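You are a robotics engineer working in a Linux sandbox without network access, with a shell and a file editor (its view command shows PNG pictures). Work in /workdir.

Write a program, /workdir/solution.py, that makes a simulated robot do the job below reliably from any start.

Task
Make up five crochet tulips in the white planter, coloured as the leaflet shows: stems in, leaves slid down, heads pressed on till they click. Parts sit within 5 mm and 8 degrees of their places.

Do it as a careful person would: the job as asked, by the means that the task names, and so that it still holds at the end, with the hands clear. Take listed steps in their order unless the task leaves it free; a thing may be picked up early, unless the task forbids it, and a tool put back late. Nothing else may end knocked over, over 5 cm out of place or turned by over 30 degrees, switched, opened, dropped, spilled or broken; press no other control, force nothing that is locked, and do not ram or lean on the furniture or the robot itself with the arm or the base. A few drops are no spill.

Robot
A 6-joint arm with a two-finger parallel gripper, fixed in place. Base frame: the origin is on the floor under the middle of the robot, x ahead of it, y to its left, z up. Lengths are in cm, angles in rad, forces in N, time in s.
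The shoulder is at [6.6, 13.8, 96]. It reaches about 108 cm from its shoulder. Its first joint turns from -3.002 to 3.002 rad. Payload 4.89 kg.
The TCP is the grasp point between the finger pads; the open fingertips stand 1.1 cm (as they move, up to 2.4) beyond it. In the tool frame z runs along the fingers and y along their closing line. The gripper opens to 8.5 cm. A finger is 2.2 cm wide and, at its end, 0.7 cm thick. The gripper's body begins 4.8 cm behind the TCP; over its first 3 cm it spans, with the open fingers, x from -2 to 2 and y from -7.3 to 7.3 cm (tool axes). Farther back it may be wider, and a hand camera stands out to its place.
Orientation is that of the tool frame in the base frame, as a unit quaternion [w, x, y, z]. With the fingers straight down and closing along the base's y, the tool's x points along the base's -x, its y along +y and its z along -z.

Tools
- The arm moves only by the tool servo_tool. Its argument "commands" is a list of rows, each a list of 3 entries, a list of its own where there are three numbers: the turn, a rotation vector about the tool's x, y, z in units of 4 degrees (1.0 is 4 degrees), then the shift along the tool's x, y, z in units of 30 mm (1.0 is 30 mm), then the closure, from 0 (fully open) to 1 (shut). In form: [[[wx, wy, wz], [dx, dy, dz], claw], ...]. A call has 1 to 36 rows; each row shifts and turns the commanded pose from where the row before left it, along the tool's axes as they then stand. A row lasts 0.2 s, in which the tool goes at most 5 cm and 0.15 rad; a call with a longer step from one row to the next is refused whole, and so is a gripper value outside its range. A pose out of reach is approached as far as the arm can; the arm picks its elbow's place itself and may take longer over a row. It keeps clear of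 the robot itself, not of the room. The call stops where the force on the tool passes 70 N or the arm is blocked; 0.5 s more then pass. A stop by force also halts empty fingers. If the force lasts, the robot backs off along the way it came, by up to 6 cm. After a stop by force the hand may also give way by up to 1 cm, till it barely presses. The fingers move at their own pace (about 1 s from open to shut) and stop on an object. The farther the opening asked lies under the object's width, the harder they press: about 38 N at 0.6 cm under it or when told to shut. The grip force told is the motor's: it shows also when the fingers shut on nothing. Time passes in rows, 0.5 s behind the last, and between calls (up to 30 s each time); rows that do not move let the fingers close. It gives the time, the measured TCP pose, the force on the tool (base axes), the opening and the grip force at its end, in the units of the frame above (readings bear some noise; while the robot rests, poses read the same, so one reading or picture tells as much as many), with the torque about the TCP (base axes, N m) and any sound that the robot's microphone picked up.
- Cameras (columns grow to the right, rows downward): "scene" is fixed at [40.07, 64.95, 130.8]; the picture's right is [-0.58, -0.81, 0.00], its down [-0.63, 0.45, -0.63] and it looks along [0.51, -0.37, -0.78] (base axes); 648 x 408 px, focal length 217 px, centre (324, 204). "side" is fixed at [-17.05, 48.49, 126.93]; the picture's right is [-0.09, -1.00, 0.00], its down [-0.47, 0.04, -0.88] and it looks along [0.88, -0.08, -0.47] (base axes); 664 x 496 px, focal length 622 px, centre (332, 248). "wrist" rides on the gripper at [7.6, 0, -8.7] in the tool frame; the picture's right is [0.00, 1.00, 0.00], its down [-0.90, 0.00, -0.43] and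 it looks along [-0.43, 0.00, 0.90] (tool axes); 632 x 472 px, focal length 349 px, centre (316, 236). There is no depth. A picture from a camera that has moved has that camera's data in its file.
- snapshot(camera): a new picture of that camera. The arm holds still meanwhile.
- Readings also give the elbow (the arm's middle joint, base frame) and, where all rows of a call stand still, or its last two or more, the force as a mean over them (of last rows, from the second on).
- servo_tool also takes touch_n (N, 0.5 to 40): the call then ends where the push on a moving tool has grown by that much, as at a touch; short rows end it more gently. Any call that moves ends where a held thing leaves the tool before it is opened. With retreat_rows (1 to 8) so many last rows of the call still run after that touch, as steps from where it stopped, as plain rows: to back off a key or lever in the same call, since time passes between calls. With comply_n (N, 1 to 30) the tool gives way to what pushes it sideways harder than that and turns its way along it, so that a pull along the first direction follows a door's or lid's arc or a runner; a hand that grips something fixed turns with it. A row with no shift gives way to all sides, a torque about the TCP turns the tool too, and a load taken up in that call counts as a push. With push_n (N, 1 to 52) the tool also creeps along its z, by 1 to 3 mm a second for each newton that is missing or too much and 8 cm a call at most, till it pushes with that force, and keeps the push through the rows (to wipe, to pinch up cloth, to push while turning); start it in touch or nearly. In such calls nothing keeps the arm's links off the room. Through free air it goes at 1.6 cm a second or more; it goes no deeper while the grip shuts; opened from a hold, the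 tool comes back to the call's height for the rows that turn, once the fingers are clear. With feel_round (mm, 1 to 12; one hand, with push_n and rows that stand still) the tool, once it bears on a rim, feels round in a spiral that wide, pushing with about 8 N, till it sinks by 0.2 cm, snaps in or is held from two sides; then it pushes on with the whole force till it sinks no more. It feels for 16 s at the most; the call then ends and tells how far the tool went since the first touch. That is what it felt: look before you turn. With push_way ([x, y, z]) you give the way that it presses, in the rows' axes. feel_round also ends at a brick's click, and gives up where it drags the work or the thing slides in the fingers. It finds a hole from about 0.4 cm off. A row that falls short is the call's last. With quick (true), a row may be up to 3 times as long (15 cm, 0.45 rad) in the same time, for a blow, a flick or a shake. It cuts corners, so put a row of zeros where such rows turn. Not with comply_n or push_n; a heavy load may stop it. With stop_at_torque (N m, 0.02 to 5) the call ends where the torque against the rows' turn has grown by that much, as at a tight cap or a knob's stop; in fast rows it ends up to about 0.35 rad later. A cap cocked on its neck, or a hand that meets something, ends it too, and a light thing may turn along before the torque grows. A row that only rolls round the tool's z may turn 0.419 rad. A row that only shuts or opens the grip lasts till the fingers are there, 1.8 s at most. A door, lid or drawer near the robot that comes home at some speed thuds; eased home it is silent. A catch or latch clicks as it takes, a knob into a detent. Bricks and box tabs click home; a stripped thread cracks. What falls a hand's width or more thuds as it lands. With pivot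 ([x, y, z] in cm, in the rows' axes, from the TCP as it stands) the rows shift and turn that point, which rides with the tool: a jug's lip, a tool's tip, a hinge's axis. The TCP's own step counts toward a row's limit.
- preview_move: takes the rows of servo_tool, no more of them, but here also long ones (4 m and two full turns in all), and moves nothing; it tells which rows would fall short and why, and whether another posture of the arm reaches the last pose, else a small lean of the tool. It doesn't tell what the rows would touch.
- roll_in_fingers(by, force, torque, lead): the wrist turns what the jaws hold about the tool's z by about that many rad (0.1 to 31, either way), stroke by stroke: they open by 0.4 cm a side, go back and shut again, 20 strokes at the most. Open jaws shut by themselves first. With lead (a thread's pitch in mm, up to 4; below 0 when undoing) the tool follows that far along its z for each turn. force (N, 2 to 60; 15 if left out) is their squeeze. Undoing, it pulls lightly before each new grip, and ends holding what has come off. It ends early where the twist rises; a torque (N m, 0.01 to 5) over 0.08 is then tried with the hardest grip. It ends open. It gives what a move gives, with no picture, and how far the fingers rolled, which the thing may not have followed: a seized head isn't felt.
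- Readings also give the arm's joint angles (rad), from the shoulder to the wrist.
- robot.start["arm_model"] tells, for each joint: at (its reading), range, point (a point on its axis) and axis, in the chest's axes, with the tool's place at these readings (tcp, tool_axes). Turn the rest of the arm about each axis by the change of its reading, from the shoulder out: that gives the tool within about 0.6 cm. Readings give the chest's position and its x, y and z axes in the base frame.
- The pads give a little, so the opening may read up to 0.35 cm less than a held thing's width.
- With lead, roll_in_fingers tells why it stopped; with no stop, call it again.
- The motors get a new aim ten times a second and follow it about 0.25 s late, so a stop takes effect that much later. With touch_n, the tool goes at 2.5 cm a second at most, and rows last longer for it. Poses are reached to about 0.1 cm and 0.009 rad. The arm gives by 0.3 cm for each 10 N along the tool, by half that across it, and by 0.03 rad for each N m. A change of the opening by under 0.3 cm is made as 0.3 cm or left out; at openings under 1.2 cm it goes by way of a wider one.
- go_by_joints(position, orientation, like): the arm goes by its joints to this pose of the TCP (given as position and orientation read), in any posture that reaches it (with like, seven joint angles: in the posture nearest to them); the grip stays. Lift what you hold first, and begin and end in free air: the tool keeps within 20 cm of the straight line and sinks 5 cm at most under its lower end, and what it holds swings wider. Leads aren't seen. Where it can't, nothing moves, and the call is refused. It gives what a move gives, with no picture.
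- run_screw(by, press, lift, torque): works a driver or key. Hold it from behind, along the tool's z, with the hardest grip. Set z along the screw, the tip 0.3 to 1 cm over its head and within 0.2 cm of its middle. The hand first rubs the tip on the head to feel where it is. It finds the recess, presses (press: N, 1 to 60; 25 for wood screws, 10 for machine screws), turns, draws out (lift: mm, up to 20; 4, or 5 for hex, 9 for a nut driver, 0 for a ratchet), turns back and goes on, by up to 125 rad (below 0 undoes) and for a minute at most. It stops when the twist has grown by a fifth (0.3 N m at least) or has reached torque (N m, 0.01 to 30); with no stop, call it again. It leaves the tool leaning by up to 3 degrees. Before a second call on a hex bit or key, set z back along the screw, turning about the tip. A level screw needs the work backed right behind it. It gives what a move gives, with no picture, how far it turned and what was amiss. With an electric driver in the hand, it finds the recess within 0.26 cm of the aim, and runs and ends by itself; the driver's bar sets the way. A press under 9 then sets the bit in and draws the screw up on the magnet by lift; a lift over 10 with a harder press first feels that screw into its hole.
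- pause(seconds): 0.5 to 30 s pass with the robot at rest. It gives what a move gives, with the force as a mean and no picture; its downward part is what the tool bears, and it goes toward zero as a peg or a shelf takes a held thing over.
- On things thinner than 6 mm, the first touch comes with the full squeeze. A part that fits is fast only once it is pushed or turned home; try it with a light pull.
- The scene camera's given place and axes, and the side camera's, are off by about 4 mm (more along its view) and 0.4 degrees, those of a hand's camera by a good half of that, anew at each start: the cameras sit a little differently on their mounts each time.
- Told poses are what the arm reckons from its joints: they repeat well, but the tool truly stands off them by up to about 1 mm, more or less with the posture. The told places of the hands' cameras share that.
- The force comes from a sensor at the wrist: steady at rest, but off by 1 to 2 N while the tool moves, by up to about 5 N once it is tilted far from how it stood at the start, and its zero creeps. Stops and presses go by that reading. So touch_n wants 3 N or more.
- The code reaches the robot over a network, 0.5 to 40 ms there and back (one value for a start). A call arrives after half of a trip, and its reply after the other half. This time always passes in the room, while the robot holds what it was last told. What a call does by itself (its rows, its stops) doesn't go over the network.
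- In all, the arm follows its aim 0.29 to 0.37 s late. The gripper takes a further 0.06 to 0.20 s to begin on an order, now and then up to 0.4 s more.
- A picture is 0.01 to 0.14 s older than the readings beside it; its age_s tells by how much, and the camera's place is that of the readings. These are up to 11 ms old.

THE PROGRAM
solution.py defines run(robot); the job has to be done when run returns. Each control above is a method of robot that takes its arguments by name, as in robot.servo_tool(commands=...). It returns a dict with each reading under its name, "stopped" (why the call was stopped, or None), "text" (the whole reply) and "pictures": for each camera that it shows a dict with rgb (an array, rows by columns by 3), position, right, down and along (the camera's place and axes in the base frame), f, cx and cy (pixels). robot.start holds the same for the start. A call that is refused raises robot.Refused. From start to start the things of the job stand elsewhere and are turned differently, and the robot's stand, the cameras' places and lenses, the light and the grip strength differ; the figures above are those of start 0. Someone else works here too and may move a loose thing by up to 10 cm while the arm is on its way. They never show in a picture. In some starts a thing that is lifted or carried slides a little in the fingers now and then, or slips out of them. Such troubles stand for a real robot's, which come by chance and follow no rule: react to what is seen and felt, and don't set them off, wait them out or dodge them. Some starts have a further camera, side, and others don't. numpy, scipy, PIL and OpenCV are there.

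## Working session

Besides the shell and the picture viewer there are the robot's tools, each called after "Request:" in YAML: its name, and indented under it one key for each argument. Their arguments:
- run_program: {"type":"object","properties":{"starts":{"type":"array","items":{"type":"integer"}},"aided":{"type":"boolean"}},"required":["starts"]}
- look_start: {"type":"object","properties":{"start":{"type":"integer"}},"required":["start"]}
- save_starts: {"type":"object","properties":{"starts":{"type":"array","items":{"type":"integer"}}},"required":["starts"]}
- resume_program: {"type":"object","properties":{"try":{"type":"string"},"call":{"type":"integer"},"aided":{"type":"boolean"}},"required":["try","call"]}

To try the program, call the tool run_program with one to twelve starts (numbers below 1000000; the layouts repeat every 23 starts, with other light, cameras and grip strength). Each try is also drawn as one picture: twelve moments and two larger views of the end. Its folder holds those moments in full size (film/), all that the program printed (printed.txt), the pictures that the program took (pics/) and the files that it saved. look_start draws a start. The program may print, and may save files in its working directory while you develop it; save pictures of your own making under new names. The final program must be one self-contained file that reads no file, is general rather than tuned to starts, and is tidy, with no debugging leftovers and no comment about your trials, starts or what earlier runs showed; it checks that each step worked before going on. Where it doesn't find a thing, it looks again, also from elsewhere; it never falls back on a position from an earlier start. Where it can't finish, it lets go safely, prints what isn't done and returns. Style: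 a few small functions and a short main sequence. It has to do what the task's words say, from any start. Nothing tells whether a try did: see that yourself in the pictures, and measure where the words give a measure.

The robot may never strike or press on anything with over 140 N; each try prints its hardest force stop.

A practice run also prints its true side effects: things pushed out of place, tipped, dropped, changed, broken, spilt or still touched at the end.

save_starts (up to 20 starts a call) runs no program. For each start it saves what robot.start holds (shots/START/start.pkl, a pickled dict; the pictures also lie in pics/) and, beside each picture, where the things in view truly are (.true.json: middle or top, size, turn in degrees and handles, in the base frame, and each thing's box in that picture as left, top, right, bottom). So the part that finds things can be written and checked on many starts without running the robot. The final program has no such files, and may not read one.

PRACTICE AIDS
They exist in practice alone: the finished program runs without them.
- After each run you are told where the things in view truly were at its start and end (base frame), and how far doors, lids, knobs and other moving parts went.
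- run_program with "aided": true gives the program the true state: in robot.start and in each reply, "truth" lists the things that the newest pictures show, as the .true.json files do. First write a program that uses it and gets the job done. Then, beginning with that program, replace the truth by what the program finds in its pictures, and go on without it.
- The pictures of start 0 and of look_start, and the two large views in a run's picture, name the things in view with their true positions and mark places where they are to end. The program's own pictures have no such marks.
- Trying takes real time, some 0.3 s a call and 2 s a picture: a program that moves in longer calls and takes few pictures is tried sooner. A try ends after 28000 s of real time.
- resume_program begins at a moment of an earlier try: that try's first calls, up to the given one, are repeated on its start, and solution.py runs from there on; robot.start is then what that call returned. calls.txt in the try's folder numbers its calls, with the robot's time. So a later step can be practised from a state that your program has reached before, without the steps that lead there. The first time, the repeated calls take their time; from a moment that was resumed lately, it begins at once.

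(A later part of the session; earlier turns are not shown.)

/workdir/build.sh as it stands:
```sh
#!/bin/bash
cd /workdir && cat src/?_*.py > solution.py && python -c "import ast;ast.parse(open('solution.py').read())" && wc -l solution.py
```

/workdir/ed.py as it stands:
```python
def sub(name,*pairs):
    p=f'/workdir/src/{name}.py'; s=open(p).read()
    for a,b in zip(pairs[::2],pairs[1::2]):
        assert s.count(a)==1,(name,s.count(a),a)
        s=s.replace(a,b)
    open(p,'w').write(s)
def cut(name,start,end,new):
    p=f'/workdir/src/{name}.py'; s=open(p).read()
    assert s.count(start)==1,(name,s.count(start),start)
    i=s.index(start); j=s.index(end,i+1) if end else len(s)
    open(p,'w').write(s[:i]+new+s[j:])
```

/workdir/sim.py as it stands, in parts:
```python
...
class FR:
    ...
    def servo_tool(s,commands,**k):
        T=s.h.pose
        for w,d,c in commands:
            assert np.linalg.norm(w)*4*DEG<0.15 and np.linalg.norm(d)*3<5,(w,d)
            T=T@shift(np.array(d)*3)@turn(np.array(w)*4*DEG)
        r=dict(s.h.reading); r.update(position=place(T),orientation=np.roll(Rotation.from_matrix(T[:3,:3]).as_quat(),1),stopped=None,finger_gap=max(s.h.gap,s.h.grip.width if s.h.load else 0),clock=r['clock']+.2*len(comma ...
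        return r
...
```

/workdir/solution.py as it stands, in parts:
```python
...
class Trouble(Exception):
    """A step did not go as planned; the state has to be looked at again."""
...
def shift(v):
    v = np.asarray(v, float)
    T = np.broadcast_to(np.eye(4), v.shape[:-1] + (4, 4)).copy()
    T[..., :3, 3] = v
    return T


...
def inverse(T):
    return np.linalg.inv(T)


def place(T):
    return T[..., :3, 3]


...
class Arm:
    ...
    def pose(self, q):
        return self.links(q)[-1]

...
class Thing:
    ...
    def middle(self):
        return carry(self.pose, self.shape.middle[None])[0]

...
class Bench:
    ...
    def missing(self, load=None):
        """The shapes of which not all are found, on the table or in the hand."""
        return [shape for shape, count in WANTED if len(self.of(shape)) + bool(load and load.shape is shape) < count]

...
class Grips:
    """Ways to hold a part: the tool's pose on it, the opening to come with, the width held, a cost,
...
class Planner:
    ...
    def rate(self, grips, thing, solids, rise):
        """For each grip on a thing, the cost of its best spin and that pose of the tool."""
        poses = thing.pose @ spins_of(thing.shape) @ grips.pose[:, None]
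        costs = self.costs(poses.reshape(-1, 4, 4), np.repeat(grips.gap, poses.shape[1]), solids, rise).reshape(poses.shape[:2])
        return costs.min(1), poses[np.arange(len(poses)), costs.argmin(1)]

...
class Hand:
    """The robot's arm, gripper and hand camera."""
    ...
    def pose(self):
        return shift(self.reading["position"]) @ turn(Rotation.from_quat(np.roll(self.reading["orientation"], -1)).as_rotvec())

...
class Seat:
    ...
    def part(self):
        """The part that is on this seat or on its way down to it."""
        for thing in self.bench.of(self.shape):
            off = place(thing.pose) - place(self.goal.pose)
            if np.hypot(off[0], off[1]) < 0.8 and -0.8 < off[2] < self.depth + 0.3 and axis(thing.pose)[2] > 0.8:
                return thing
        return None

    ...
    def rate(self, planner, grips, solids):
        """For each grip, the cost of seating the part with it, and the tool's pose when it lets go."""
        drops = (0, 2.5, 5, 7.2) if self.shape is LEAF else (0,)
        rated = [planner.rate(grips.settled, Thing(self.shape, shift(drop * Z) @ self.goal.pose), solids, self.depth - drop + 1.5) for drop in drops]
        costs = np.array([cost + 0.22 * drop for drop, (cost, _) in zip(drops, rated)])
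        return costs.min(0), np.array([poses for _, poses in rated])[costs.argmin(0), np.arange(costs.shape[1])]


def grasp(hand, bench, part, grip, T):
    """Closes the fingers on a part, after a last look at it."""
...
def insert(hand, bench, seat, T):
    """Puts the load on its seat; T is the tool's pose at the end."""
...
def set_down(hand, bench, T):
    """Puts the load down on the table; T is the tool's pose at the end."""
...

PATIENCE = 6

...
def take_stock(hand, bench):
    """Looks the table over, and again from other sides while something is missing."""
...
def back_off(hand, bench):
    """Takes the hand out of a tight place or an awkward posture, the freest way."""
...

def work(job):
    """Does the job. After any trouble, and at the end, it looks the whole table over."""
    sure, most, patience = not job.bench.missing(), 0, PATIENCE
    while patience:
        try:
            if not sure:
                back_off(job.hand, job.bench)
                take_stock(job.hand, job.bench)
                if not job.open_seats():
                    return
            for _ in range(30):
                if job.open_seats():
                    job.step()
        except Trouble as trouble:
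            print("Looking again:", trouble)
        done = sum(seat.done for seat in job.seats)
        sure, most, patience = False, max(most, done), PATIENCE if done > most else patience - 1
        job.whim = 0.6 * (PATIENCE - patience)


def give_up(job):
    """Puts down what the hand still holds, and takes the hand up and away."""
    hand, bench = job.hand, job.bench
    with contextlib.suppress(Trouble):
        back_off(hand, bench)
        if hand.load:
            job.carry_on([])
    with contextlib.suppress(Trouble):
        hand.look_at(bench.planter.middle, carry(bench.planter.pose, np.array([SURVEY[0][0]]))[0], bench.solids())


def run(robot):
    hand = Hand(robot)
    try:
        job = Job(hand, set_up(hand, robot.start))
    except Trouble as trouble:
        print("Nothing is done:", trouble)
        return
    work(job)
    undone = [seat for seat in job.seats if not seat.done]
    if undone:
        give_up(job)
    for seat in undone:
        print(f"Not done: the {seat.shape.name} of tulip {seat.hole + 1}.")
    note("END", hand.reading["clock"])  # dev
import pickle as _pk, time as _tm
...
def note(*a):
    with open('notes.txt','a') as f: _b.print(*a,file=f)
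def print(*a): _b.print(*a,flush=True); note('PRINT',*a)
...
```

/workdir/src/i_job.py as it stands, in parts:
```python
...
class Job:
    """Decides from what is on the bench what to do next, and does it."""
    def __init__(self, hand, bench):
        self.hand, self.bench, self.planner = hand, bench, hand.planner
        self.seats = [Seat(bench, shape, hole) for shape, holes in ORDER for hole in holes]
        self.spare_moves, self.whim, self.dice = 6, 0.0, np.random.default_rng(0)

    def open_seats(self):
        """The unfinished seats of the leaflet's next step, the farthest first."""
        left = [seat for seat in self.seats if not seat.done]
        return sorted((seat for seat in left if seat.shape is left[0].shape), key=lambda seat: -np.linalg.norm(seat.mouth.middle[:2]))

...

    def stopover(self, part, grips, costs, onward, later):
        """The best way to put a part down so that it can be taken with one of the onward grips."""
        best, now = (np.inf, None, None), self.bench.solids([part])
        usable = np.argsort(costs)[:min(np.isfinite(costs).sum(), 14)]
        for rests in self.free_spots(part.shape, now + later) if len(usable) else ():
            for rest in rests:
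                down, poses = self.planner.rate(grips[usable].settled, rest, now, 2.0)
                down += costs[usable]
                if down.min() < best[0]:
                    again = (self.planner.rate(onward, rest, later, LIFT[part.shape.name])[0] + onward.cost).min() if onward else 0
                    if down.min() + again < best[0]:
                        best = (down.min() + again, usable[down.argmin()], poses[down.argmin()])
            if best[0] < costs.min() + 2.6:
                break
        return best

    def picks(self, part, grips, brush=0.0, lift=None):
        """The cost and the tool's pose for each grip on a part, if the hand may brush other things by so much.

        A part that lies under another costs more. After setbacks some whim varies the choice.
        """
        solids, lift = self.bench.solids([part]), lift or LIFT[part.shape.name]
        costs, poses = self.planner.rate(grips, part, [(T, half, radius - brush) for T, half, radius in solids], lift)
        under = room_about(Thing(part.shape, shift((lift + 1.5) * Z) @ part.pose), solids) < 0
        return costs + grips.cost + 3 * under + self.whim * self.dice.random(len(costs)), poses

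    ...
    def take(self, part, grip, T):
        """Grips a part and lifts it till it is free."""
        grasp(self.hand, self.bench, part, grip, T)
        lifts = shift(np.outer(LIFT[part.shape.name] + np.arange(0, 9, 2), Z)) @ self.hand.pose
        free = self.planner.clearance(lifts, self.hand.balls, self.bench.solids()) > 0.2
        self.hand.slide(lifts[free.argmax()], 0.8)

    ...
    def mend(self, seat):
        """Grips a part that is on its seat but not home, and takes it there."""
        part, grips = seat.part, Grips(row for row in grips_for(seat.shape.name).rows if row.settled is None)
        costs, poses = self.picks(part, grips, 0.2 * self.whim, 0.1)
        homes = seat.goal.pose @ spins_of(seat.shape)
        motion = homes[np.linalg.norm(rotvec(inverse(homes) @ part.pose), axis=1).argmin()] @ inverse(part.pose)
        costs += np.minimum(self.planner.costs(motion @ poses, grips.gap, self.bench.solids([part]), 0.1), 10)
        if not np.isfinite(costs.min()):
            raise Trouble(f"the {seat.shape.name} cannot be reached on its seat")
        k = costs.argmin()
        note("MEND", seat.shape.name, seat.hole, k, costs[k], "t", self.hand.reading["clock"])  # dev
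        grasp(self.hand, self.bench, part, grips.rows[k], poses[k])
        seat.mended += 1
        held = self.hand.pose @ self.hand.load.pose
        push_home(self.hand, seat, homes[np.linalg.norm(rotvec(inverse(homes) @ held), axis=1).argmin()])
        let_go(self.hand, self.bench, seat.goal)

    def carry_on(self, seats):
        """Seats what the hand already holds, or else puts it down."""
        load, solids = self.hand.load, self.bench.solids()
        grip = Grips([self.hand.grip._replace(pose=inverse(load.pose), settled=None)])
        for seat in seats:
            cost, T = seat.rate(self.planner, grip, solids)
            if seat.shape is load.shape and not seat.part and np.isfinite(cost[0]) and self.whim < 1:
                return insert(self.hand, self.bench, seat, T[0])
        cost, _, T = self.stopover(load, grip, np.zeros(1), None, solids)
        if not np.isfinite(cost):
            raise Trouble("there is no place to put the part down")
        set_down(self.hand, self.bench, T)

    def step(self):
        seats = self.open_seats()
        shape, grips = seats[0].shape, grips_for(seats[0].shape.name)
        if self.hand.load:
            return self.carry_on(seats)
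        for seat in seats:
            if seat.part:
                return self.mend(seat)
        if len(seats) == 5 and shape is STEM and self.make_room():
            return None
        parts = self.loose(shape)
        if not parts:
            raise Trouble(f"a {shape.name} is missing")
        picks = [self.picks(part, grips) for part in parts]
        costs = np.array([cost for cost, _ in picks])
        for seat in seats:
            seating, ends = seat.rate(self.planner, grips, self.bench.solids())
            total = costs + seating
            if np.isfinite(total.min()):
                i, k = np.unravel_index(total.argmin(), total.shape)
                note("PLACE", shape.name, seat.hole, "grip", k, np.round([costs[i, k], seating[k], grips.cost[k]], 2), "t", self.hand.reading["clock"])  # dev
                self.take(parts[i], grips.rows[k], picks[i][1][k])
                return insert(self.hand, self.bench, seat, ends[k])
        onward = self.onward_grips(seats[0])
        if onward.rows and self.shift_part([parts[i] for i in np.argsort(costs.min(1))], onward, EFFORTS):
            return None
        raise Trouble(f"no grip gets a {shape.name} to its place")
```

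View /workdir/v/a.png

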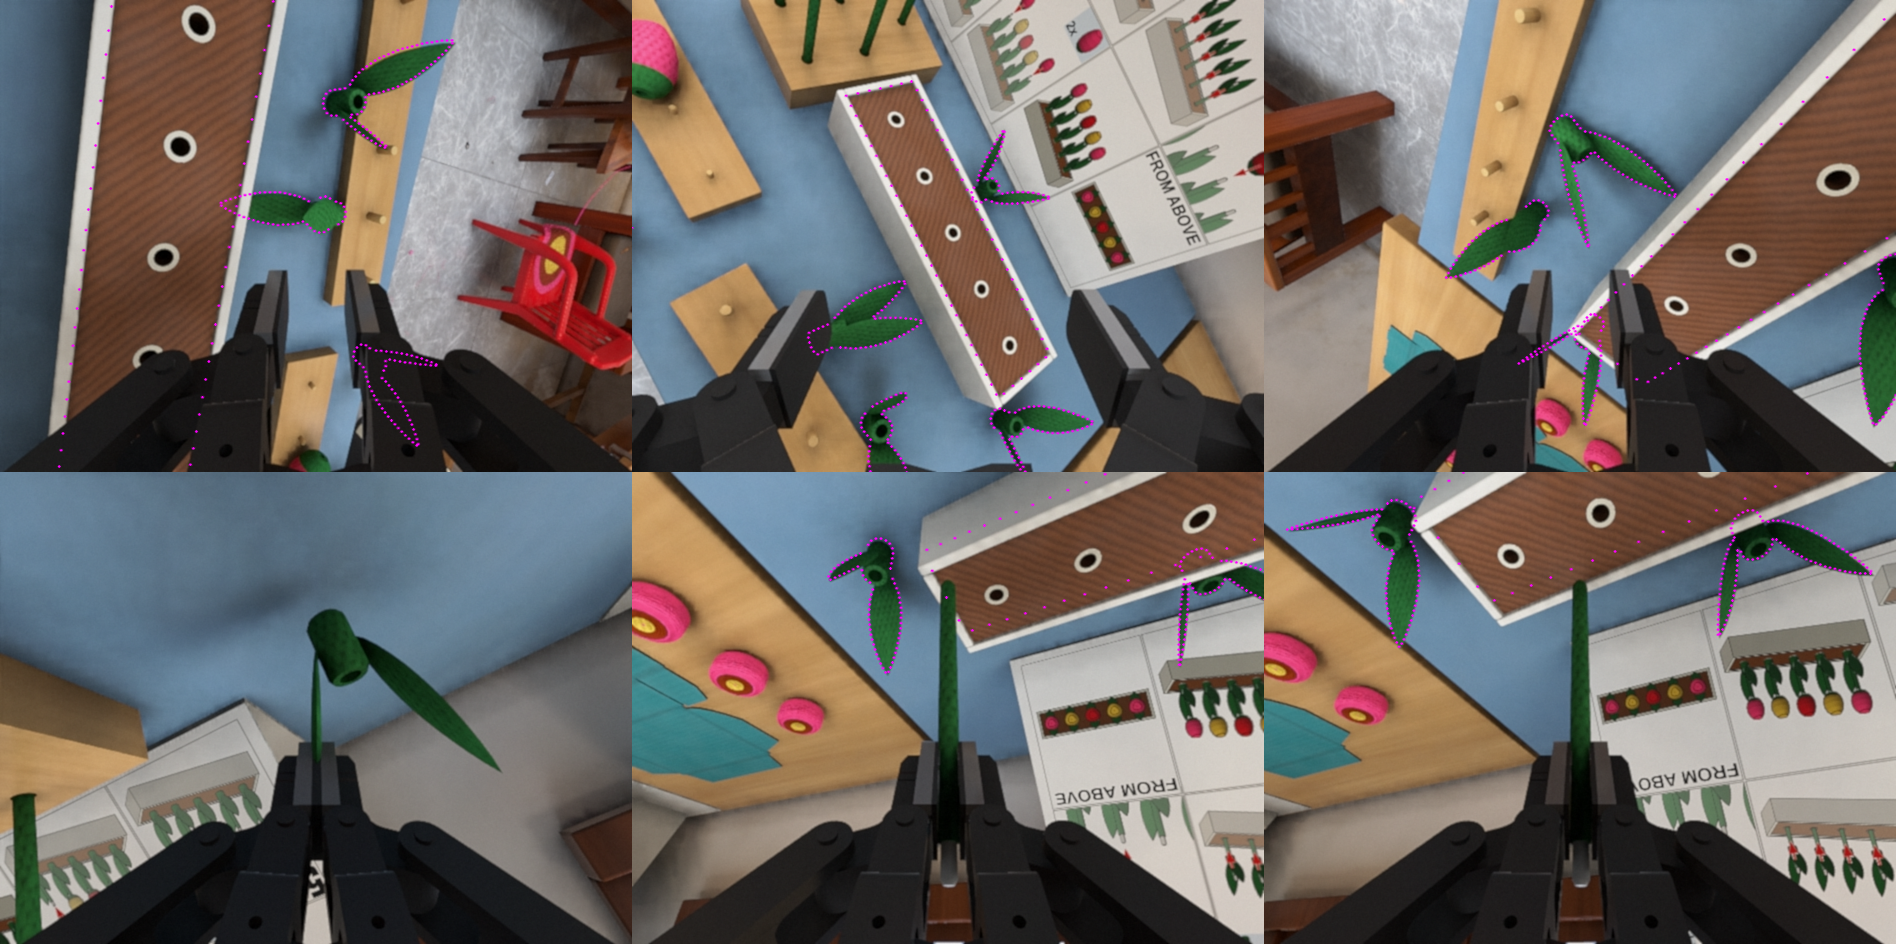

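```bash
cd /workdir && python - <<'E'
from ed import *
sub('i_job','''        self.spare_moves, self.whim, self.dice = 6, 0.0, np.random.default_rng(0)
''','''        self.spare_moves, self.setbacks, self.most_done, self.rounds_held = 6, 0, 0, 0
        self.dice = np.random.default_rng(0)
''',
'''    def stopover(self, part, grips, costs, onward, later):
        """The best way to put a part down so that it can be taken with one of the onward grips."""''',
'''    def stopover(self, part, grips, costs, onward, later, drop=0.0):
        """The best way to put a part down, or let it drop a little, so that an onward grip can take it."""''',
'''                down, poses = self.planner.rate(grips[usable].settled, rest, now, 2.0)
''','''                down, poses = self.planner.rate(grips[usable].settled, Thing(rest.shape, shift(drop * Z) @ rest.pose), now, 2.0)
''',
'self.whim * self.dice.random','0.5 * self.setbacks * self.dice.random',
'0.2 * self.whim, 0.1','0.1 * self.setbacks, 0.1',
'''        grasp(self.hand, self.bench, part, grip, T)
        lifts''','''        grasp(self.hand, self.bench, part, grip, T)
        self.rounds_held = 0
        lifts''')
cut('i_job','    def carry_on','    def step','''    def carry_on(self, seats):
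        """Seats what the hand already holds; if that cannot be done or keeps failing, puts it down."""
        load, solids = self.hand.load, self.bench.solids()
        grip = Grips([self.hand.grip._replace(pose=inverse(load.pose), settled=None)])
        self.rounds_held += 1
        for seat in seats if self.rounds_held % 4 else ():
            cost, T = seat.rate(self.planner, grip, solids)
            if seat.shape is load.shape and not seat.part and np.isfinite(cost[0]):
                return insert(self.hand, self.bench, seat, T[0])
        for drop in (0.0, 1.0, 2.0, 3.5):
            cost, _, T = self.stopover(load, grip, np.zeros(1), None, solids, drop)
            if np.isfinite(cost):
                return set_down(self.hand, self.bench, T)
        raise Trouble("there is no place to put the part down")

''')
open('src/i_job.py','a').write('''
    def advance(self):
        """Takes steps while a seat is open; each further part that is home wipes out the setbacks."""
        for _ in range(30):
            done = sum(seat.done for seat in self.seats)
            if done > self.most_done:
                self.most_done, self.setbacks = done, 0
            if self.open_seats():
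                self.step()
''')
cut('j_main','def work','def give_up','''def work(job):
    """Does the job. After any trouble, and at the end, it looks the whole table over."""
    sure = not job.bench.missing()
    while job.setbacks < PATIENCE:
        try:
            if not sure:
                back_off(job.hand, job.bench)
                take_stock(job.hand, job.bench)
                if not job.open_seats():
                    return
            job.advance()
        except Trouble as trouble:
            print("Looking again:", trouble)
        sure, job.setbacks = False, job.setbacks + 1


''')
sub('j_main','PATIENCE = 6','PATIENCE = 8')
sub('j_main','''    for seat in undone:
        print(f"Not done: the {seat.shape.name} of tulip {seat.hole + 1}.")
''','''        print("Not done:", ", ".join(f"the {seat.shape.name} of tulip {seat.hole + 1}" for seat in undone))
''')
E
cat > drop_hook.py <<'E'

_PLAN={'stem':[2],'leaf':[2],'head':[2]}; _SEEN=collections.Counter(); _take=Job.take; _servo=Hand.servo; _ARM=[None]; _RNG=[]
def _take2(self,part,grip,T):
    _take(self,part,grip,T); _SEEN[part.shape.name]+=1
    if not _RNG: _RNG.append(np.random.default_rng(int(abs(part.middle[0])*1000)))
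    if _SEEN[part.shape.name] in _PLAN[part.shape.name]: _ARM[0]=_RNG[0].choice([0.0,0.15,0.3,0.5])
def _servo2(self,poses,**o):
    if _ARM[0] is not None and self.load:
        k=int(_ARM[0]*len(poses)); _ARM[0]=None
        if k: _servo(self,poses[:k],**o)
        note('DROP',self.load.shape.name,place(self.pose@self.load.pose))
        self.robot.servo_tool(commands=[[[0,0,0],[0,0,0],1-(self.grip.width+1.0)/8.5]])
        poses=poses[k:]
    return _servo(self,poses,**o)
Job.take=_take2; Hand.servo=_servo2
E
./build.sh && cp solution.py clean_dev.py && python -c "import ast;ast.parse(open('solution.py').read())"
```

```text
1706 solution.py
```

Request:
run_program:
  starts: [82,84,86,88,89,91,72]

```text
start 82: the program ran to its end; ended at 959 s after 485 calls; force stops 0; side effects: none; picture: runs/021_start82/film.png
truly, at the start (base frame, cm): white planter middle [61.3, -69.6, 76.7], turned -91.0 degrees; tulip stem middle [58.0, -46.2, 81.5], turned 178.0 degrees; leaf pair middle [41.4, -59.2, 78.1], turned 93.0 degrees; tulip stem middle [57.9, -51.4, 81.5], turned 178.0 degrees; leaf pair middle [59.9, -87.0, 78.1], turned 170.0 degrees; tulip stem middle [63.2, -46.3, 81.5], turned 178.0 degrees; leaf pair middle [69.5, -67.2, 78.1], turned 100.0 degrees; tulip stem middle [63.1, -51.5, 81.5], turned 178.0 degrees; leaf pair middle [52.2, -72.1, 76.1], turned 20.0 degrees; tulip stem middle [68.4, -49.1, 81.5], turned 178.0 degrees; leaf pair middle [50.1, -80.0, 78.1], turned -115.0 degrees; pink tulip head middle [51.0, -32.2, 75.8], turned 12.0 degrees; yellow tulip head middle [42.0, -43.9, 75.8], turned -101.0 degrees; red tulip head middle [59.6, -31.5, 75.8], turned -128.0 degrees; yellow tulip head middle [44.3,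 -32.9, 75.8], turned 1.0 degrees; pink tulip head middle [47.5, -49.9, 77.2], turned -27.0 degrees
truly, at the end (base frame, cm): white planter middle [61.3, -69.6, 76.7], turned -91.0 degrees; tulip stem middle [61.3, -80.0, 82.7], turned 83.0 degrees; leaf pair middle [61.3, -80.0, 83.3], turned 1.0 degrees; tulip stem middle [61.3, -69.6, 82.7], turned 136.0 degrees; leaf pair middle [61.3, -74.7, 83.3], turned 178.0 degrees; tulip stem middle [61.4, -64.4, 82.7], turned 172.0 degrees; leaf pair middle [61.5, -59.1, 83.3], turned 179.0 degrees; tulip stem middle [61.4, -59.1, 82.7], turned -165.0 degrees; leaf pair middle [61.4, -64.4, 83.3], turned -1.0 degrees; tulip stem middle [61.3, -74.8, 82.7], turned 96.0 degrees; leaf pair middle [61.4, -69.6, 83.3], turned 177.0 degrees; pink tulip head middle [61.4, -80.0, 91.1], turned 98.0 degrees; yellow tulip head middle [61.3, -74.8, 91.1], turned 98.0 degrees; red tulip head middle [61.4, -69.6, 91.1], turned 146.0 degrees; yellow tulip head middle [61.4, -64.4, 91.1], turned 117.0 degrees; pink tulip head middle [61.4, -59.1, 91.1], turned 160.0 degrees
Looking again: the fingers missed the leaf

start 84: the program ran to its end; ended at 770 s after 404 calls; force stops 0; side effects: none; picture: runs/021_start84/film.png
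truly, at the start (base frame, cm): white planter middle [64.5, -60.5, 76.7], turned -90.0 degrees; tulip stem middle [60.8, -35.9, 81.5], turned -180.0 degrees; leaf pair middle [46.4, -49.2, 78.1], turned 72.0 degrees; tulip stem middle [60.8, -41.1, 81.5], turned -180.0 degrees; leaf pair middle [57.9, -69.8, 78.1], turned 88.0 degrees; tulip stem middle [66.0, -35.9, 81.5], turned -180.0 degrees; leaf pair middle [71.1, -66.5, 78.1], turned -80.0 degrees; tulip stem middle [66.0, -41.1, 81.5], turned 180.0 degrees; leaf pair middle [45.6, -73.4, 75.2], turned 76.0 degrees; tulip stem middle [71.2, -38.5, 81.5], turned -180.0 degrees; leaf pair middle [59.7, -81.3, 78.1], turned -134.0 degrees; pink tulip head middle [50.8, -29.8, 76.2], turned 90.0 degrees; yellow tulip head middle [52.5, -54.6, 77.8], turned -180.0 degrees; red tulip head middle [56.6, -29.0, 75.8], turned 160.0 degrees; yellow tulip head middle [67.8, -28.6, 75.8], turned -85.0 degrees; pink tulip head middle [77.0, -34.0, 75.8], turned -179.0 degrees
truly, at the end (base frame, cm): white planter middle [64.5, -60.5, 76.7], turned -90.0 degrees; tulip stem middle [64.6, -55.3, 82.7], turned 178.0 degrees; leaf pair middle [64.5, -70.8, 83.3], turned 0.0 degrees; tulip stem middle [64.6, -50.1, 82.7], turned -164.0 degrees; leaf pair middle [64.6, -60.5, 83.3], turned -179.0 degrees; tulip stem middle [64.6, -60.5, 82.7], turned -156.0 degrees; leaf pair middle [64.5, -65.8, 83.3], turned -1.0 degrees; tulip stem middle [64.5, -65.7, 82.7], turned 120.0 degrees; leaf pair middle [64.6, -50.2, 83.3], turned -179.0 degrees; tulip stem middle [64.5, -70.8, 82.7], turned 97.0 degrees; leaf pair middle [64.5, -55.3, 83.3], turned 179.0 degrees; pink tulip head middle [64.5, -70.8, 91.1], turned -143.0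 degrees; yellow tulip head middle [64.5, -65.7, 91.1], turned -12.0 degrees; red tulip head middle [64.6, -60.5, 91.1], turned -144.0 degrees; yellow tulip head middle [64.6, -55.3, 91.1], turned 139.0 degrees; pink tulip head middle [64.5, -50.1, 91.1], turned 117.0 degrees

start 86: the program ran to its end; ended at 779 s after 425 calls; force stops 0; side effects: none; picture: runs/021_start86/film.png
truly, at the start (base frame, cm): white planter middle [60.1, -63.7, 76.7], turned -92.0 degrees; tulip stem middle [56.6, -33.7, 81.5], turned 157.0 degrees; leaf pair middle [68.3, -57.1, 78.1], turned -69.0 degrees; tulip stem middle [54.7, -38.5, 81.5], turned 157.0 degrees; leaf pair middle [46.3, -69.1, 79.5], turned -3.0 degrees; tulip stem middle [61.5, -35.7, 81.5], turned 157.0 degrees; leaf pair middle [46.0, -74.3, 79.5], turned -3.0 degrees; tulip stem middle [59.5, -40.5, 81.5], turned 157.0 degrees; leaf pair middle [48.8, -63.4, 79.5], turned 125.0 degrees; tulip stem middle [65.3, -40.1, 81.5], turned 157.0 degrees; leaf pair middle [55.3, -87.1, 78.1], turned -20.0 degrees; pink tulip head middle [56.1, -25.0, 75.8], turned -32.0 degrees; yellow tulip head middle [47.5, -54.6, 77.8], turned 180.0 degrees; red tulip head middle [46.8, -29.2, 75.8], turned 162.0 degrees; yellow tulip head middle [41.8, -54.4, 75.8], turned -126.0 degrees; pink tulip head middle [70.4, -49.8, 75.8], turned -12.0 degrees
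truly, at the end (base frame, cm): white planter middle [60.1, -63.7, 76.7], turned -92.0 degrees; tulip stem middle [59.7, -74.1, 82.7], turned 84.0 degrees; leaf pair middle [60.3, -58.5, 83.3], turned -2.0 degrees; tulip stem middle [60.4, -53.3, 82.7], turned 178.0 degrees; leaf pair middle [59.9, -68.9, 83.3], turned -3.0 degrees; tulip stem middle [59.9, -69.0, 82.7], turned 96.0 degrees; leaf pair middle [59.6, -74.1, 83.3], turned -3.0 degrees; tulip stem middle [60.3, -58.5, 82.7], turned 177.0 degrees; leaf pair middle [60.1, -63.7, 83.3], turned 179.0 degrees; tulip stem middle [60.0, -63.7, 82.7], turned 179.0 degrees; leaf pair middle [60.4, -53.3, 83.3], turned -2.0 degrees; pink tulip head middle [59.5, -74.1, 91.1], turned -148.0 degrees; yellow tulip head middle [59.9, -68.9, 91.1], turned -145.0 degrees; red tulip head middle [60.0, -63.7, 91.1], turned 169.0 degrees; yellow tulip head middle [60.2, -58.5, 91.1], turned 156.0 degrees; pink tulip head middle [60.4, -53.3, 91.1], turned 115.0 degrees

start 88: the program ran to its end; ended at 779 s after 434 calls; force stops 0; side effects: none; picture: runs/021_start88/film.png
truly, at the start (base frame, cm): white planter middle [54.5, -64.2, 76.7], turned -90.0 degrees; tulip stem middle [55.0, -41.0, 81.5], turned 180.0 degrees; leaf pair middle [42.5, -67.4, 79.5], turned 0.0 degrees; tulip stem middle [55.0, -46.2, 81.5], turned 180.0 degrees; leaf pair middle [37.6, -74.1, 78.1], turned 95.0 degrees; tulip stem middle [60.2, -41.1, 81.5], turned 180.0 degrees; leaf pair middle [52.0, -84.1, 78.1], turned -149.0 degrees; tulip stem middle [60.2, -46.3, 81.5], turned 180.0 degrees; leaf pair middle [42.5, -83.0, 79.5], turned 0.0 degrees; tulip stem middle [65.4, -43.7, 81.5], turned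 180.0 degrees; leaf pair middle [41.5, -91.6, 78.1], turned -9.0 degrees; pink tulip head middle [48.7, -60.5, 75.8], turned 10.0 degrees; yellow tulip head middle [36.5, -49.8, 75.8], turned 26.0 degrees; red tulip head middle [52.6, -34.0, 75.8], turned 89.0 degrees; yellow tulip head middle [44.4, -33.2, 75.8], turned 58.0 degrees; pink tulip head middle [65.7, -55.5, 75.8], turned 137.0 degrees
truly, at the end (base frame, cm): white planter middle [54.5, -64.2, 76.7], turned -90.0 degrees; tulip stem middle [54.6, -58.9, 82.7], turned 178.0 degrees; leaf pair middle [54.6, -53.7, 83.3], turned -1.0 degrees; tulip stem middle [54.6, -53.8, 82.7], turned -136.0 degrees; leaf pair middle [54.6, -59.0, 83.3], turned -180.0 degrees; tulip stem middle [54.5, -64.1, 82.7], turned -161.0 degrees; leaf pair middle [54.5, -64.2, 83.3], turned 180.0 degrees; tulip stem middle [54.4, -74.5, 82.7], turned 124.0 degrees; leaf pair middle [54.5, -69.3, 83.3], turned -2.0 degrees; tulip stem middle [54.5, -69.4, 82.7], turned -163.0 degrees; leaf pair middle [54.4, -74.5, 83.3], turned -1.0 degrees; pink tulip head middle [54.3, -74.4, 91.1], turned -93.0 degrees; yellow tulip head middle [54.6, -58.9, 91.1], turned 142.0 degrees; red tulip head middle [54.5, -64.1, 91.1], turned 147.0 degrees; yellow tulip head middle [54.5, -69.4, 91.1], turned 91.0 degrees; pink tulip head middle [54.6, -53.8, 91.1], turned 136.0 degrees

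start 89: the program ran to its end; ended at 899 s after 471 calls; force stops 0; side effects: none; picture: runs/021_start89/film.png
truly, at the start (base frame, cm): white planter middle [69.2, -60.3, 76.7], turned -88.0 degrees; tulip stem middle [64.4, -35.2, 81.5], turned 176.0 degrees; leaf pair middle [60.9, -65.8, 78.1], turned -88.0 degrees; tulip stem middle [64.0, -40.4, 81.5], turned 176.0 degrees; leaf pair middle [50.7, -70.1, 78.1], turned -90.0 degrees; tulip stem middle [69.6, -35.6, 81.5], turned 176.0 degrees; leaf pair middle [70.2, -81.1, 78.1], turned 133.0 degrees; tulip stem middle [69.2, -40.8, 81.5], turned 176.0 degrees; leaf pair middle [59.1, -75.9, 79.5], turned 15.0 degrees; tulip stem middle [74.6, -38.6, 81.5], turned 176.0 degrees; leaf pair middle [54.9, -87.5, 78.1], turned -120.0 degrees; pink tulip head middle [68.1, -26.0, 75.8], turned 124.0 degrees; yellow tulip head middle [51.4, -30.2, 75.8], turned -93.0 degrees; red tulip head middle [52.3, -54.5, 75.8], turned -153.0 degrees; yellow tulip head middle [63.4, -56.4, 75.7], turned 4.0 degrees; pink tulip head middle [79.9, -54.3, 75.8], turned -160.0 degrees
truly, at the end (base frame, cm): white planter middle [69.2, -60.2, 76.7], turned -89.0 degrees; tulip stem middle [69.3, -65.4, 82.7], turned 91.0 degrees; leaf pair middle [69.1, -55.2, 83.3], turned 1.0 degrees; tulip stem middle [68.9, -49.9, 82.7], turned -158.0 degrees; leaf pair middle [69.3, -60.3, 83.3], turned 1.0 degrees; tulip stem middle [69.2, -60.3, 82.7], turned 85.0 degrees; leaf pair middle [69.4, -70.6, 83.3], turned -177.0 degrees; tulip stem middle [69.1, -55.1, 82.7], turned -159.0 degrees; leaf pair middle [69.3, -65.5, 83.3], turned 1.0 degrees; tulip stem middle [69.4, -70.6, 82.7], turned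 -62.0 degrees; leaf pair middle [69.0, -49.9, 83.3], turned 1.0 degrees; pink tulip head middle [69.4, -70.6, 91.1], turned -174.0 degrees; yellow tulip head middle [69.3, -65.4, 91.1], turned -160.0 degrees; red tulip head middle [69.3, -60.3, 91.1], turned 117.0 degrees; yellow tulip head middle [69.1, -55.1, 91.1], turned 71.0 degrees; pink tulip head middle [69.0, -50.0, 91.1], turned 150.0 degrees

start 91: the program ran to its end; ended at 941 s after 486 calls; force stops 0; side effects: none; picture: runs/021_start91/film.png
truly, at the start (base frame, cm): white planter middle [69.5, -60.5, 76.7], turned -90.0 degrees; tulip stem middle [65.8, -35.9, 81.5], turned -180.0 degrees; leaf pair middle [59.9, -87.3, 78.1], turned 171.0 degrees; tulip stem middle [65.8, -41.1, 81.5], turned -180.0 degrees; leaf pair middle [63.2, -58.1, 78.1], turned -88.0 degrees; tulip stem middle [71.0, -35.9, 81.5], turned -180.0 degrees; leaf pair middle [69.2, -83.6, 78.1], turned -162.0 degrees; tulip stem middle [71.0, -41.1, 81.5], turned 180.0 degrees; leaf pair middle [50.4, -77.4, 75.2], turned -82.0 degrees; tulip stem middle [76.2, -38.5, 81.5], turned -180.0 degrees; leaf pair middle [57.5, -83.2, 79.5], turned 0.0 degrees; pink tulip head middle [66.0, -25.8, 75.8], turned 22.0 degrees; yellow tulip head middle [50.7, -51.9, 75.8], turned 130.0 degrees; red tulip head middle [76.2, -29.3, 75.8], turned 124.0 degrees; yellow tulip head middle [77.2, -57.0, 75.8], turned -80.0 degrees; pink tulip head middle [78.8, -49.1, 75.8], turned 11.0 degrees
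truly, at the end (base frame, cm): white planter middle [69.5, -60.5, 76.7], turned -90.0 degrees; tulip stem middle [69.5, -70.9, 82.7], turned 166.0 degrees; leaf pair middle [69.5, -70.9, 83.3], turned -178.0 degrees; tulip stem middle [69.4, -65.7, 82.7], turned 166.0 degrees; leaf pair middle [69.5, -65.8, 83.3], turned 180.0 degrees; tulip stem middle [69.5, -50.1, 82.7], turned -165.0 degrees; leaf pair middle [69.4, -55.4, 83.3], turned 0.0 degrees; tulip stem middle [69.5, -60.5, 82.7], turned 134.0 degrees; leaf pair middle [69.5, -50.0, 83.3], turned 0.0 degrees; tulip stem middle [69.5, -55.4, 82.7], turned -171.0 degrees; leaf pair middle [69.5, -60.5, 83.3], turned 0.0 degrees; pink tulip head middle [69.5, -70.9, 91.1], turned 175.0 degrees; yellow tulip head middle [69.5, -55.4, 91.1], turned 3.0 degrees; red tulip head middle [69.5, -60.5, 91.1], turned 157.0 degrees; yellow tulip head middle [69.4, -65.7, 91.1], turned -170.0 degrees; pink tulip head middle [69.5, -50.1, 91.1], turned 117.0 degrees
Looking again: the leaf has been moved

start 72: the program ran to its end; ended at 746 s after 416 calls; force stops 0; side effects: none; picture: runs/021_start72/film.png
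truly, at the start (base frame, cm): white planter middle [58.9, -62.8, 76.7], turned -90.0 degrees; tulip stem middle [57.6, -35.6, 81.5], turned 174.0 degrees; leaf pair middle [44.9, -62.7, 79.5], turned 13.0 degrees; tulip stem middle [57.0, -40.8, 81.5], turned 174.0 degrees; leaf pair middle [45.5, -72.5, 79.5], turned -143.0 degrees; tulip stem middle [62.8, -36.2, 81.5], turned 174.0 degrees; leaf pair middle [58.9, -82.8, 78.1], turned 98.0 degrees; tulip stem middle [62.2, -41.4, 81.5], turned 174.0 degrees; leaf pair middle [46.7, -80.6, 79.5], turned 76.0 degrees; tulip stem middle [67.6, -39.3, 81.5], turned 174.0 degrees; leaf pair middle [50.8, -86.7, 78.1], turned -164.0 degrees; pink tulip head middle [47.2, -36.5, 77.1], turned -90.0 degrees; yellow tulip head middle [47.2, -27.8, 75.8], turned 59.0 degrees; red tulip head middle [52.7, -27.9, 75.8], turned 94.0 degrees; yellow tulip head middle [67.8, -57.3, 75.8], turned 125.0 degrees; pink tulip head middle [42.4, -49.6, 75.8], turned 135.0 degrees
truly, at the end (base frame, cm): white planter middle [58.9, -62.7, 76.7], turned -90.0 degrees; tulip stem middle [58.9, -57.5, 82.7], turned 173.0 degrees; leaf pair middle [58.8, -62.8, 83.3], turned -1.0 degrees; tulip stem middle [58.9, -52.4, 82.7], turned -165.0 degrees; leaf pair middle [58.8, -73.2, 83.3], turned 179.0 degrees; tulip stem middle [58.9, -62.8, 82.7], turned -163.0 degrees; leaf pair middle [59.0, -52.4, 83.3], turned -177.0 degrees; tulip stem middle [58.9, -73.3, 82.7], turned 126.0 degrees; leaf pair middle [58.9, -67.9, 83.3], turned 179.0 degrees; tulip stem middle [58.9, -67.9, 82.7], turned -164.0 degrees; leaf pair middle [59.0, -57.6, 83.3], turned 179.0 degrees; pink tulip head middle [58.9, -73.5, 91.1], turned 179.0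 degrees; yellow tulip head middle [58.9, -67.9, 91.1], turned -167.0 degrees; red tulip head middle [58.9, -62.8, 91.1], turned 157.0 degrees; yellow tulip head middle [58.9, -57.5, 91.1], turned 146.0 degrees; pink tulip head middle [58.9, -52.4, 91.1], turned 100.0 degrees
```

```bash
cd /workdir && cat > final.sh <<'E'
#!/bin/bash
cd /workdir
cat src/[a-j]_*.py | grep -v '# dev$' > solution.py
python -c "import ast;ast.parse(open('solution.py').read())" && wc -l solution.py
E
chmod +x final.sh && ./final.sh && grep -n "note(\|keep(\|dump(\|\.share\b" solution.py; awk 'length>120' solution.py | wc -l; awk 'length>130' solution.py | wc -l; python -m pyflakes solution.py 2>&1 | head; python -m black --version 2>&1 | head -1; for s in 82 91 89; do grep -v "row \|peck" runs/021_start$s/notes.txt | grep -B3 -A2 "PRINT\|MEND" | cut -c1-130; done
```

```text
1670 solution.py
600:        self.share = {}
608:            self.share[colour] = np.zeros(some.shape, np.float32)
609:            self.share[colour][some] = ayes[some] / (ayes[some] + 1.5 * noes + 1)
614:            cells = np.nonzero(self.share[colour])
616:            self.share[colour][tuple(index[near] for index in cells)] = 0
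619:        for colour, share in self.share.items():
627:        thick = ndimage.uniform_filter(self.share[shape.colour], 3)
635:            share = np.pad(ndimage.maximum_filter(self.share[label], 2) + self.share[label], rim) / 2
38
13
python3.13: No module named pyflakes
python3.13: No module named black
SHIFT leaf [ 49.55 -72.33  75.18] to [ 71.61 -36.7   81.09] 2.98 80 False 0.0
 look leaf [ 49.55 -72.33  75.18] [-0.08  0.09 -0.01] [ 0.91 42.  ]
 grasp 0.64 22.5 [ 0.1   0.46 -0.25] [-5.3, -1.9, 7.6]
PRINT Looking again: the fingers missed the leaf
STUDY pic 22 19 things; weakest [0.65 0.66 0.78]
SHIFT leaf [ 49.95 -72.38  75.18] to [ 70.38 -36.56  77.09] 6.09 108 True 0.0
 left [ 0.1   0.05 -0.03] [-0.09 -0.47  1.6 ] [ 0.79 54.  ]
PLACE leaf 3 grip 41 [0.45 0.77 0.08] t 417.8
 look leaf [ 57.48 -83.21  76.69] [ 0.13 -0.07  0.02] [ 0.18 89.  ]
PRINT Looking again: the leaf has been moved
STUDY pic 55 19 things; weakest [0.09 0.72 0.75]
PLACE leaf 3 grip 41 [0.79 0.77 0.08] t 472.9
```

```bash
cd /workdir && ./build.sh && cat drop_hook.py >> solution.py && python -c "import ast;ast.parse(open('solution.py').read())"
```

```text
1706 solution.py
```

Request:
run_program:
  starts: [46,47,60,64]

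```text
start 46: the program ran to its end; ended at 933 s after 496 calls; force stops 0; side effects: none; picture: runs/022_start46/film.png
truly, at the start (base frame, cm): white planter middle [67.2, 45.3, 76.7], turned -45.0 degrees; tulip stem middle [47.3, 61.4, 81.5], turned -135.0 degrees; leaf pair middle [72.3, 49.5, 78.1], turned -50.0 degrees; tulip stem middle [51.0, 57.7, 81.5], turned -135.0 degrees; leaf pair middle [60.0, 32.1, 79.5], turned -178.0 degrees; tulip stem middle [51.0, 65.1, 81.5], turned -135.0 degrees; leaf pair middle [80.9, 33.8, 78.1], turned -128.0 degrees; tulip stem middle [54.7, 61.4, 81.5], turned -135.0 degrees; leaf pair middle [83.4, 26.9, 78.1], turned -31.0 degrees; tulip stem middle [56.6, 66.9, 81.5], turned -135.0 degrees; leaf pair middle [80.8, 21.7, 78.1], turned 131.0 degrees; pink tulip head middle [36.7, 60.5, 75.8], turned 78.0 degrees; yellow tulip head middle [55.9, 48.1, 75.8], turned 13.0 degrees; red tulip head middle [45.3, 68.7, 75.8], turned 129.0 degrees; yellow tulip head middle [37.8, 49.9, 75.8], turned -100.0 degrees; pink tulip head middle [43.6, 43.1, 75.8], turned 62.0 degrees
truly, at the end (base frame, cm): white planter middle [67.2, 45.3, 76.7], turned -45.0 degrees; tulip stem middle [63.5, 49.0, 82.7], turned 175.0 degrees; leaf pair middle [59.8, 52.6, 83.3], turned -136.0 degrees; tulip stem middle [59.8, 52.6, 82.7], turned -140.0 degrees; leaf pair middle [74.6, 37.9, 83.3], turned -135.0 degrees; tulip stem middle [70.9, 41.5, 82.7], turned -149.0 degrees; leaf pair middle [63.6, 49.0, 83.3], turned -134.0 degrees; tulip stem middle [67.2, 45.2, 82.7], turned -142.0 degrees; leaf pair middle [67.2, 45.2, 83.3], turned -135.0 degrees; tulip stem middle [74.5, 37.8, 82.7], turned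 -163.0 degrees; leaf pair middle [70.9, 41.5, 83.3], turned -138.0 degrees; pink tulip head middle [59.8, 52.6, 91.1], turned 111.0 degrees; yellow tulip head middle [70.9, 41.5, 91.1], turned -177.0 degrees; red tulip head middle [67.2, 45.2, 91.1], turned -168.0 degrees; yellow tulip head middle [63.5, 49.0, 91.1], turned 144.0 degrees; pink tulip head middle [74.5, 37.8, 91.1], turned -61.0 degrees
Looking again: the part has slipped out of the fingers
Looking again: a stem is not where it was
Looking again: the part has slipped out of the fingers

start 47: the program ran to its end; ended at 1150 s after 562 calls; force stops 0; side effects: none; picture: runs/022_start47/film.png
truly, at the start (base frame, cm): white planter middle [69.5, -60.5, 76.7], turned -90.0 degrees; tulip stem middle [65.6, -32.8, 81.5], turned 177.0 degrees; leaf pair middle [55.4, -62.2, 79.5], turned 2.0 degrees; tulip stem middle [65.3, -38.0, 81.5], turned 177.0 degrees; leaf pair middle [61.9, -71.0, 76.1], turned -51.0 degrees; tulip stem middle [70.8, -33.1, 81.5], turned 177.0 degrees; leaf pair middle [57.8, -84.1, 79.5], turned -74.0 degrees; tulip stem middle [70.5, -38.3, 81.5], turned 177.0 degrees; leaf pair middle [51.0, -83.3, 78.1], turned 140.0 degrees; tulip stem middle [75.8, -36.0, 81.5], turned 177.0 degrees; leaf pair middle [67.3, -83.4, 78.1], turned 56.0 degrees; pink tulip head middle [53.3, -26.8, 75.8], turned 163.0 degrees; yellow tulip head middle [62.6, -25.2, 75.8], turned 115.0 degrees; red tulip head middle [77.3, -58.1, 75.8], turned 7.0 degrees; yellow tulip head middle [56.6, -47.1, 77.2], turned 154.0 degrees; pink tulip head middle [51.4, -35.5, 75.8], turned 126.0 degrees
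truly, at the end (base frame, cm): white planter middle [69.5, -60.5, 76.7], turned -90.0 degrees; tulip stem middle [69.7, -50.0, 82.7], turned -34.0 degrees; leaf pair middle [69.6, -70.9, 83.3], turned -178.0 degrees; tulip stem middle [69.6, -70.9, 82.7], turned 92.0 degrees; leaf pair middle [69.7, -50.1, 83.3], turned -1.0 degrees; tulip stem middle [69.6, -60.6, 82.7], turned 93.0 degrees; leaf pair middle [69.6, -55.2, 83.3], turned -1.0 degrees; tulip stem middle [69.5, -65.7, 82.7], turned 74.0 degrees; leaf pair middle [69.4, -65.7, 83.3], turned 179.0 degrees; tulip stem middle [69.7, -55.1, 82.7], turned -165.0 degrees; leaf pair middle [69.5, -60.6, 83.3], turned 179.0 degrees; pink tulip head middle [53.3, -26.8, 75.8], turned 163.0 degrees; yellow tulip head middle [62.6, -25.2, 75.8], turned 115.0 degrees; red tulip head middle [73.3, -44.4, 76.4], turned 115.0 degrees; yellow tulip head middle [56.6, -47.1, 77.2], turned 154.0 degrees; pink tulip head middle [51.4, -35.5, 75.8], turned 126.0 degrees
Looking again: the stem has not stayed where it was put
Looking again: the part has slipped out of the fingers
Looking again: the part has slipped out of the fingers
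Looking again: no grip gets a head to its place
Looking again: no grip gets a head to its place
Looking again: no grip gets a head to its place
Looking again: no grip gets a head to its place
Looking again: no grip gets a head to its place
Looking again: no grip gets a head to its place
Looking again: no grip gets a head to its place
Not done: the head of tulip 3, the head of tulip 2, the head of tulip 4, the head of tulip 1, the head of tulip 5

start 60: the program ran to its end; ended at 1007 s after 553 calls; force stops 0; side effects: none; picture: runs/022_start60/film.png
truly, at the start (base frame, cm): white planter middle [45.5, 69.5, 76.7], turned 0.0 degrees; tulip stem middle [22.2, 64.4, 81.5], turned -86.0 degrees; leaf pair middle [50.1, 58.7, 79.5], turned 88.0 degrees; tulip stem middle [27.4, 64.7, 81.5], turned -86.0 degrees; leaf pair middle [40.2, 77.7, 78.1], turned 39.0 degrees; tulip stem middle [21.9, 69.5, 81.5], turned -86.0 degrees; leaf pair middle [74.0, 53.4, 78.1], turned -120.0 degrees; tulip stem middle [27.1, 69.9, 81.5], turned -86.0 degrees; leaf pair middle [62.8, 54.2, 78.1], turned -138.0 degrees; tulip stem middle [24.2, 74.9, 81.5], turned -86.0 degrees; leaf pair middle [68.0, 68.4, 78.1], turned -51.0 degrees; pink tulip head middle [19.0, 52.0, 75.8], turned 134.0 degrees; yellow tulip head middle [12.7, 60.4, 75.8], turned -141.0 degrees; red tulip head middle [42.1, 51.5, 75.8], turned -163.0 degrees; yellow tulip head middle [12.7, 71.8, 75.8], turned 174.0 degrees; pink tulip head middle [41.9, 62.7, 75.8], turned 61.0 degrees
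truly, at the end (base frame, cm): white planter middle [45.5, 69.5, 76.7], turned 0.0 degrees; tulip stem middle [40.3, 69.6, 82.7], turned -94.0 degrees; leaf pair middle [50.7, 69.6, 83.3], turned 89.0 degrees; tulip stem middle [35.2, 69.6, 82.7], turned -79.0 degrees; leaf pair middle [40.4, 69.5, 83.3], turned 89.0 degrees; tulip stem middle [45.6, 69.5, 82.7], turned -97.0 degrees; leaf pair middle [55.9, 69.6, 83.3], turned -89.0 degrees; tulip stem middle [50.7, 69.6, 82.7], turned -92.0 degrees; leaf pair middle [35.1, 69.5, 83.3], turned -90.0 degrees; tulip stem middle [55.9, 69.5, 82.7], turned -75.0 degrees; leaf pair middle [45.5, 69.6, 83.3], turned -89.0 degrees; pink tulip head middle [56.0, 69.5, 91.1], turned -43.0 degrees; yellow tulip head middle [50.7, 69.6, 91.1], turned -43.0 degrees; red tulip head middle [45.6, 69.5, 91.1], turned 60.0 degrees; yellow tulip head middle [40.3, 69.6, 91.1], turned -126.0 degrees; pink tulip head middle [35.2, 69.6, 91.1], turned -51.0 degrees
Looking again: the part has slipped out of the fingers
Looking again: the part has slipped out of the fingers
Looking again: the part has slipped out of the fingers
Looking again: the part has slipped out of the fingers

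start 64: the program ran to its end; ended at 1006 s after 538 calls; force stops 0; side effects: none; picture: runs/022_start64/film.png
truly, at the start (base frame, cm): white planter middle [64.5, -60.5, 76.7], turned -90.0 degrees; tulip stem middle [61.4, -36.3, 81.5], turned 178.0 degrees; leaf pair middle [44.5, -63.3, 78.1], turned 65.0 degrees; tulip stem middle [61.2, -41.5, 81.5], turned 178.0 degrees; leaf pair middle [63.0, -80.7, 78.1], turned -162.0 degrees; tulip stem middle [66.6, -36.5, 81.5], turned 178.0 degrees; leaf pair middle [59.9, -77.8, 76.1], turned 81.0 degrees; tulip stem middle [66.4, -41.7, 81.5], turned 178.0 degrees; leaf pair middle [70.6, -59.7, 78.1], turned 90.0 degrees; tulip stem middle [71.7, -39.3, 81.5], turned 178.0 degrees; leaf pair middle [48.1, -80.7, 78.1], turned 30.0 degrees; pink tulip head middle [63.6, -26.9, 75.8], turned 165.0 degrees; yellow tulip head middle [52.5, -54.6, 77.8], turned -180.0 degrees; red tulip head middle [56.8, -41.6, 75.8], turned 10.0 degrees; yellow tulip head middle [54.5, -28.2, 75.8], turned 109.0 degrees; pink tulip head middle [46.5, -49.2, 75.8], turned 59.0 degrees
truly, at the end (base frame, cm): white planter middle [64.6, -60.0, 76.7], turned -90.0 degrees; tulip stem middle [64.7, -65.2, 82.7], turned 98.0 degrees; leaf pair middle [64.7, -70.3, 83.3], turned 1.0 degrees; tulip stem middle [64.6, -60.0, 82.7], turned -158.0 degrees; leaf pair middle [64.6, -54.8, 83.3], turned -180.0 degrees; tulip stem middle [64.7, -54.8, 82.7], turned 174.0 degrees; leaf pair middle [64.7, -49.6, 83.3], turned 2.0 degrees; tulip stem middle [64.7, -49.6, 82.7], turned -165.0 degrees; leaf pair middle [64.6, -60.0, 83.3], turned 179.0 degrees; tulip stem middle [64.7, -70.4, 82.7], turned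 94.0 degrees; leaf pair middle [64.7, -65.2, 83.3], turned 0.0 degrees; pink tulip head middle [64.7, -49.6, 91.1], turned 132.0 degrees; yellow tulip head middle [64.7, -65.2, 91.1], turned -14.0 degrees; red tulip head middle [64.6, -60.0, 91.1], turned 70.0 degrees; yellow tulip head middle [64.7, -54.8, 91.1], turned 138.0 degrees; pink tulip head middle [64.7, -70.4, 91.1], turned 99.0 degrees
Looking again: the part has slipped out of the fingers
Looking again: the part has slipped out of the fingers
Looking again: the part has slipped out of the fingers
```

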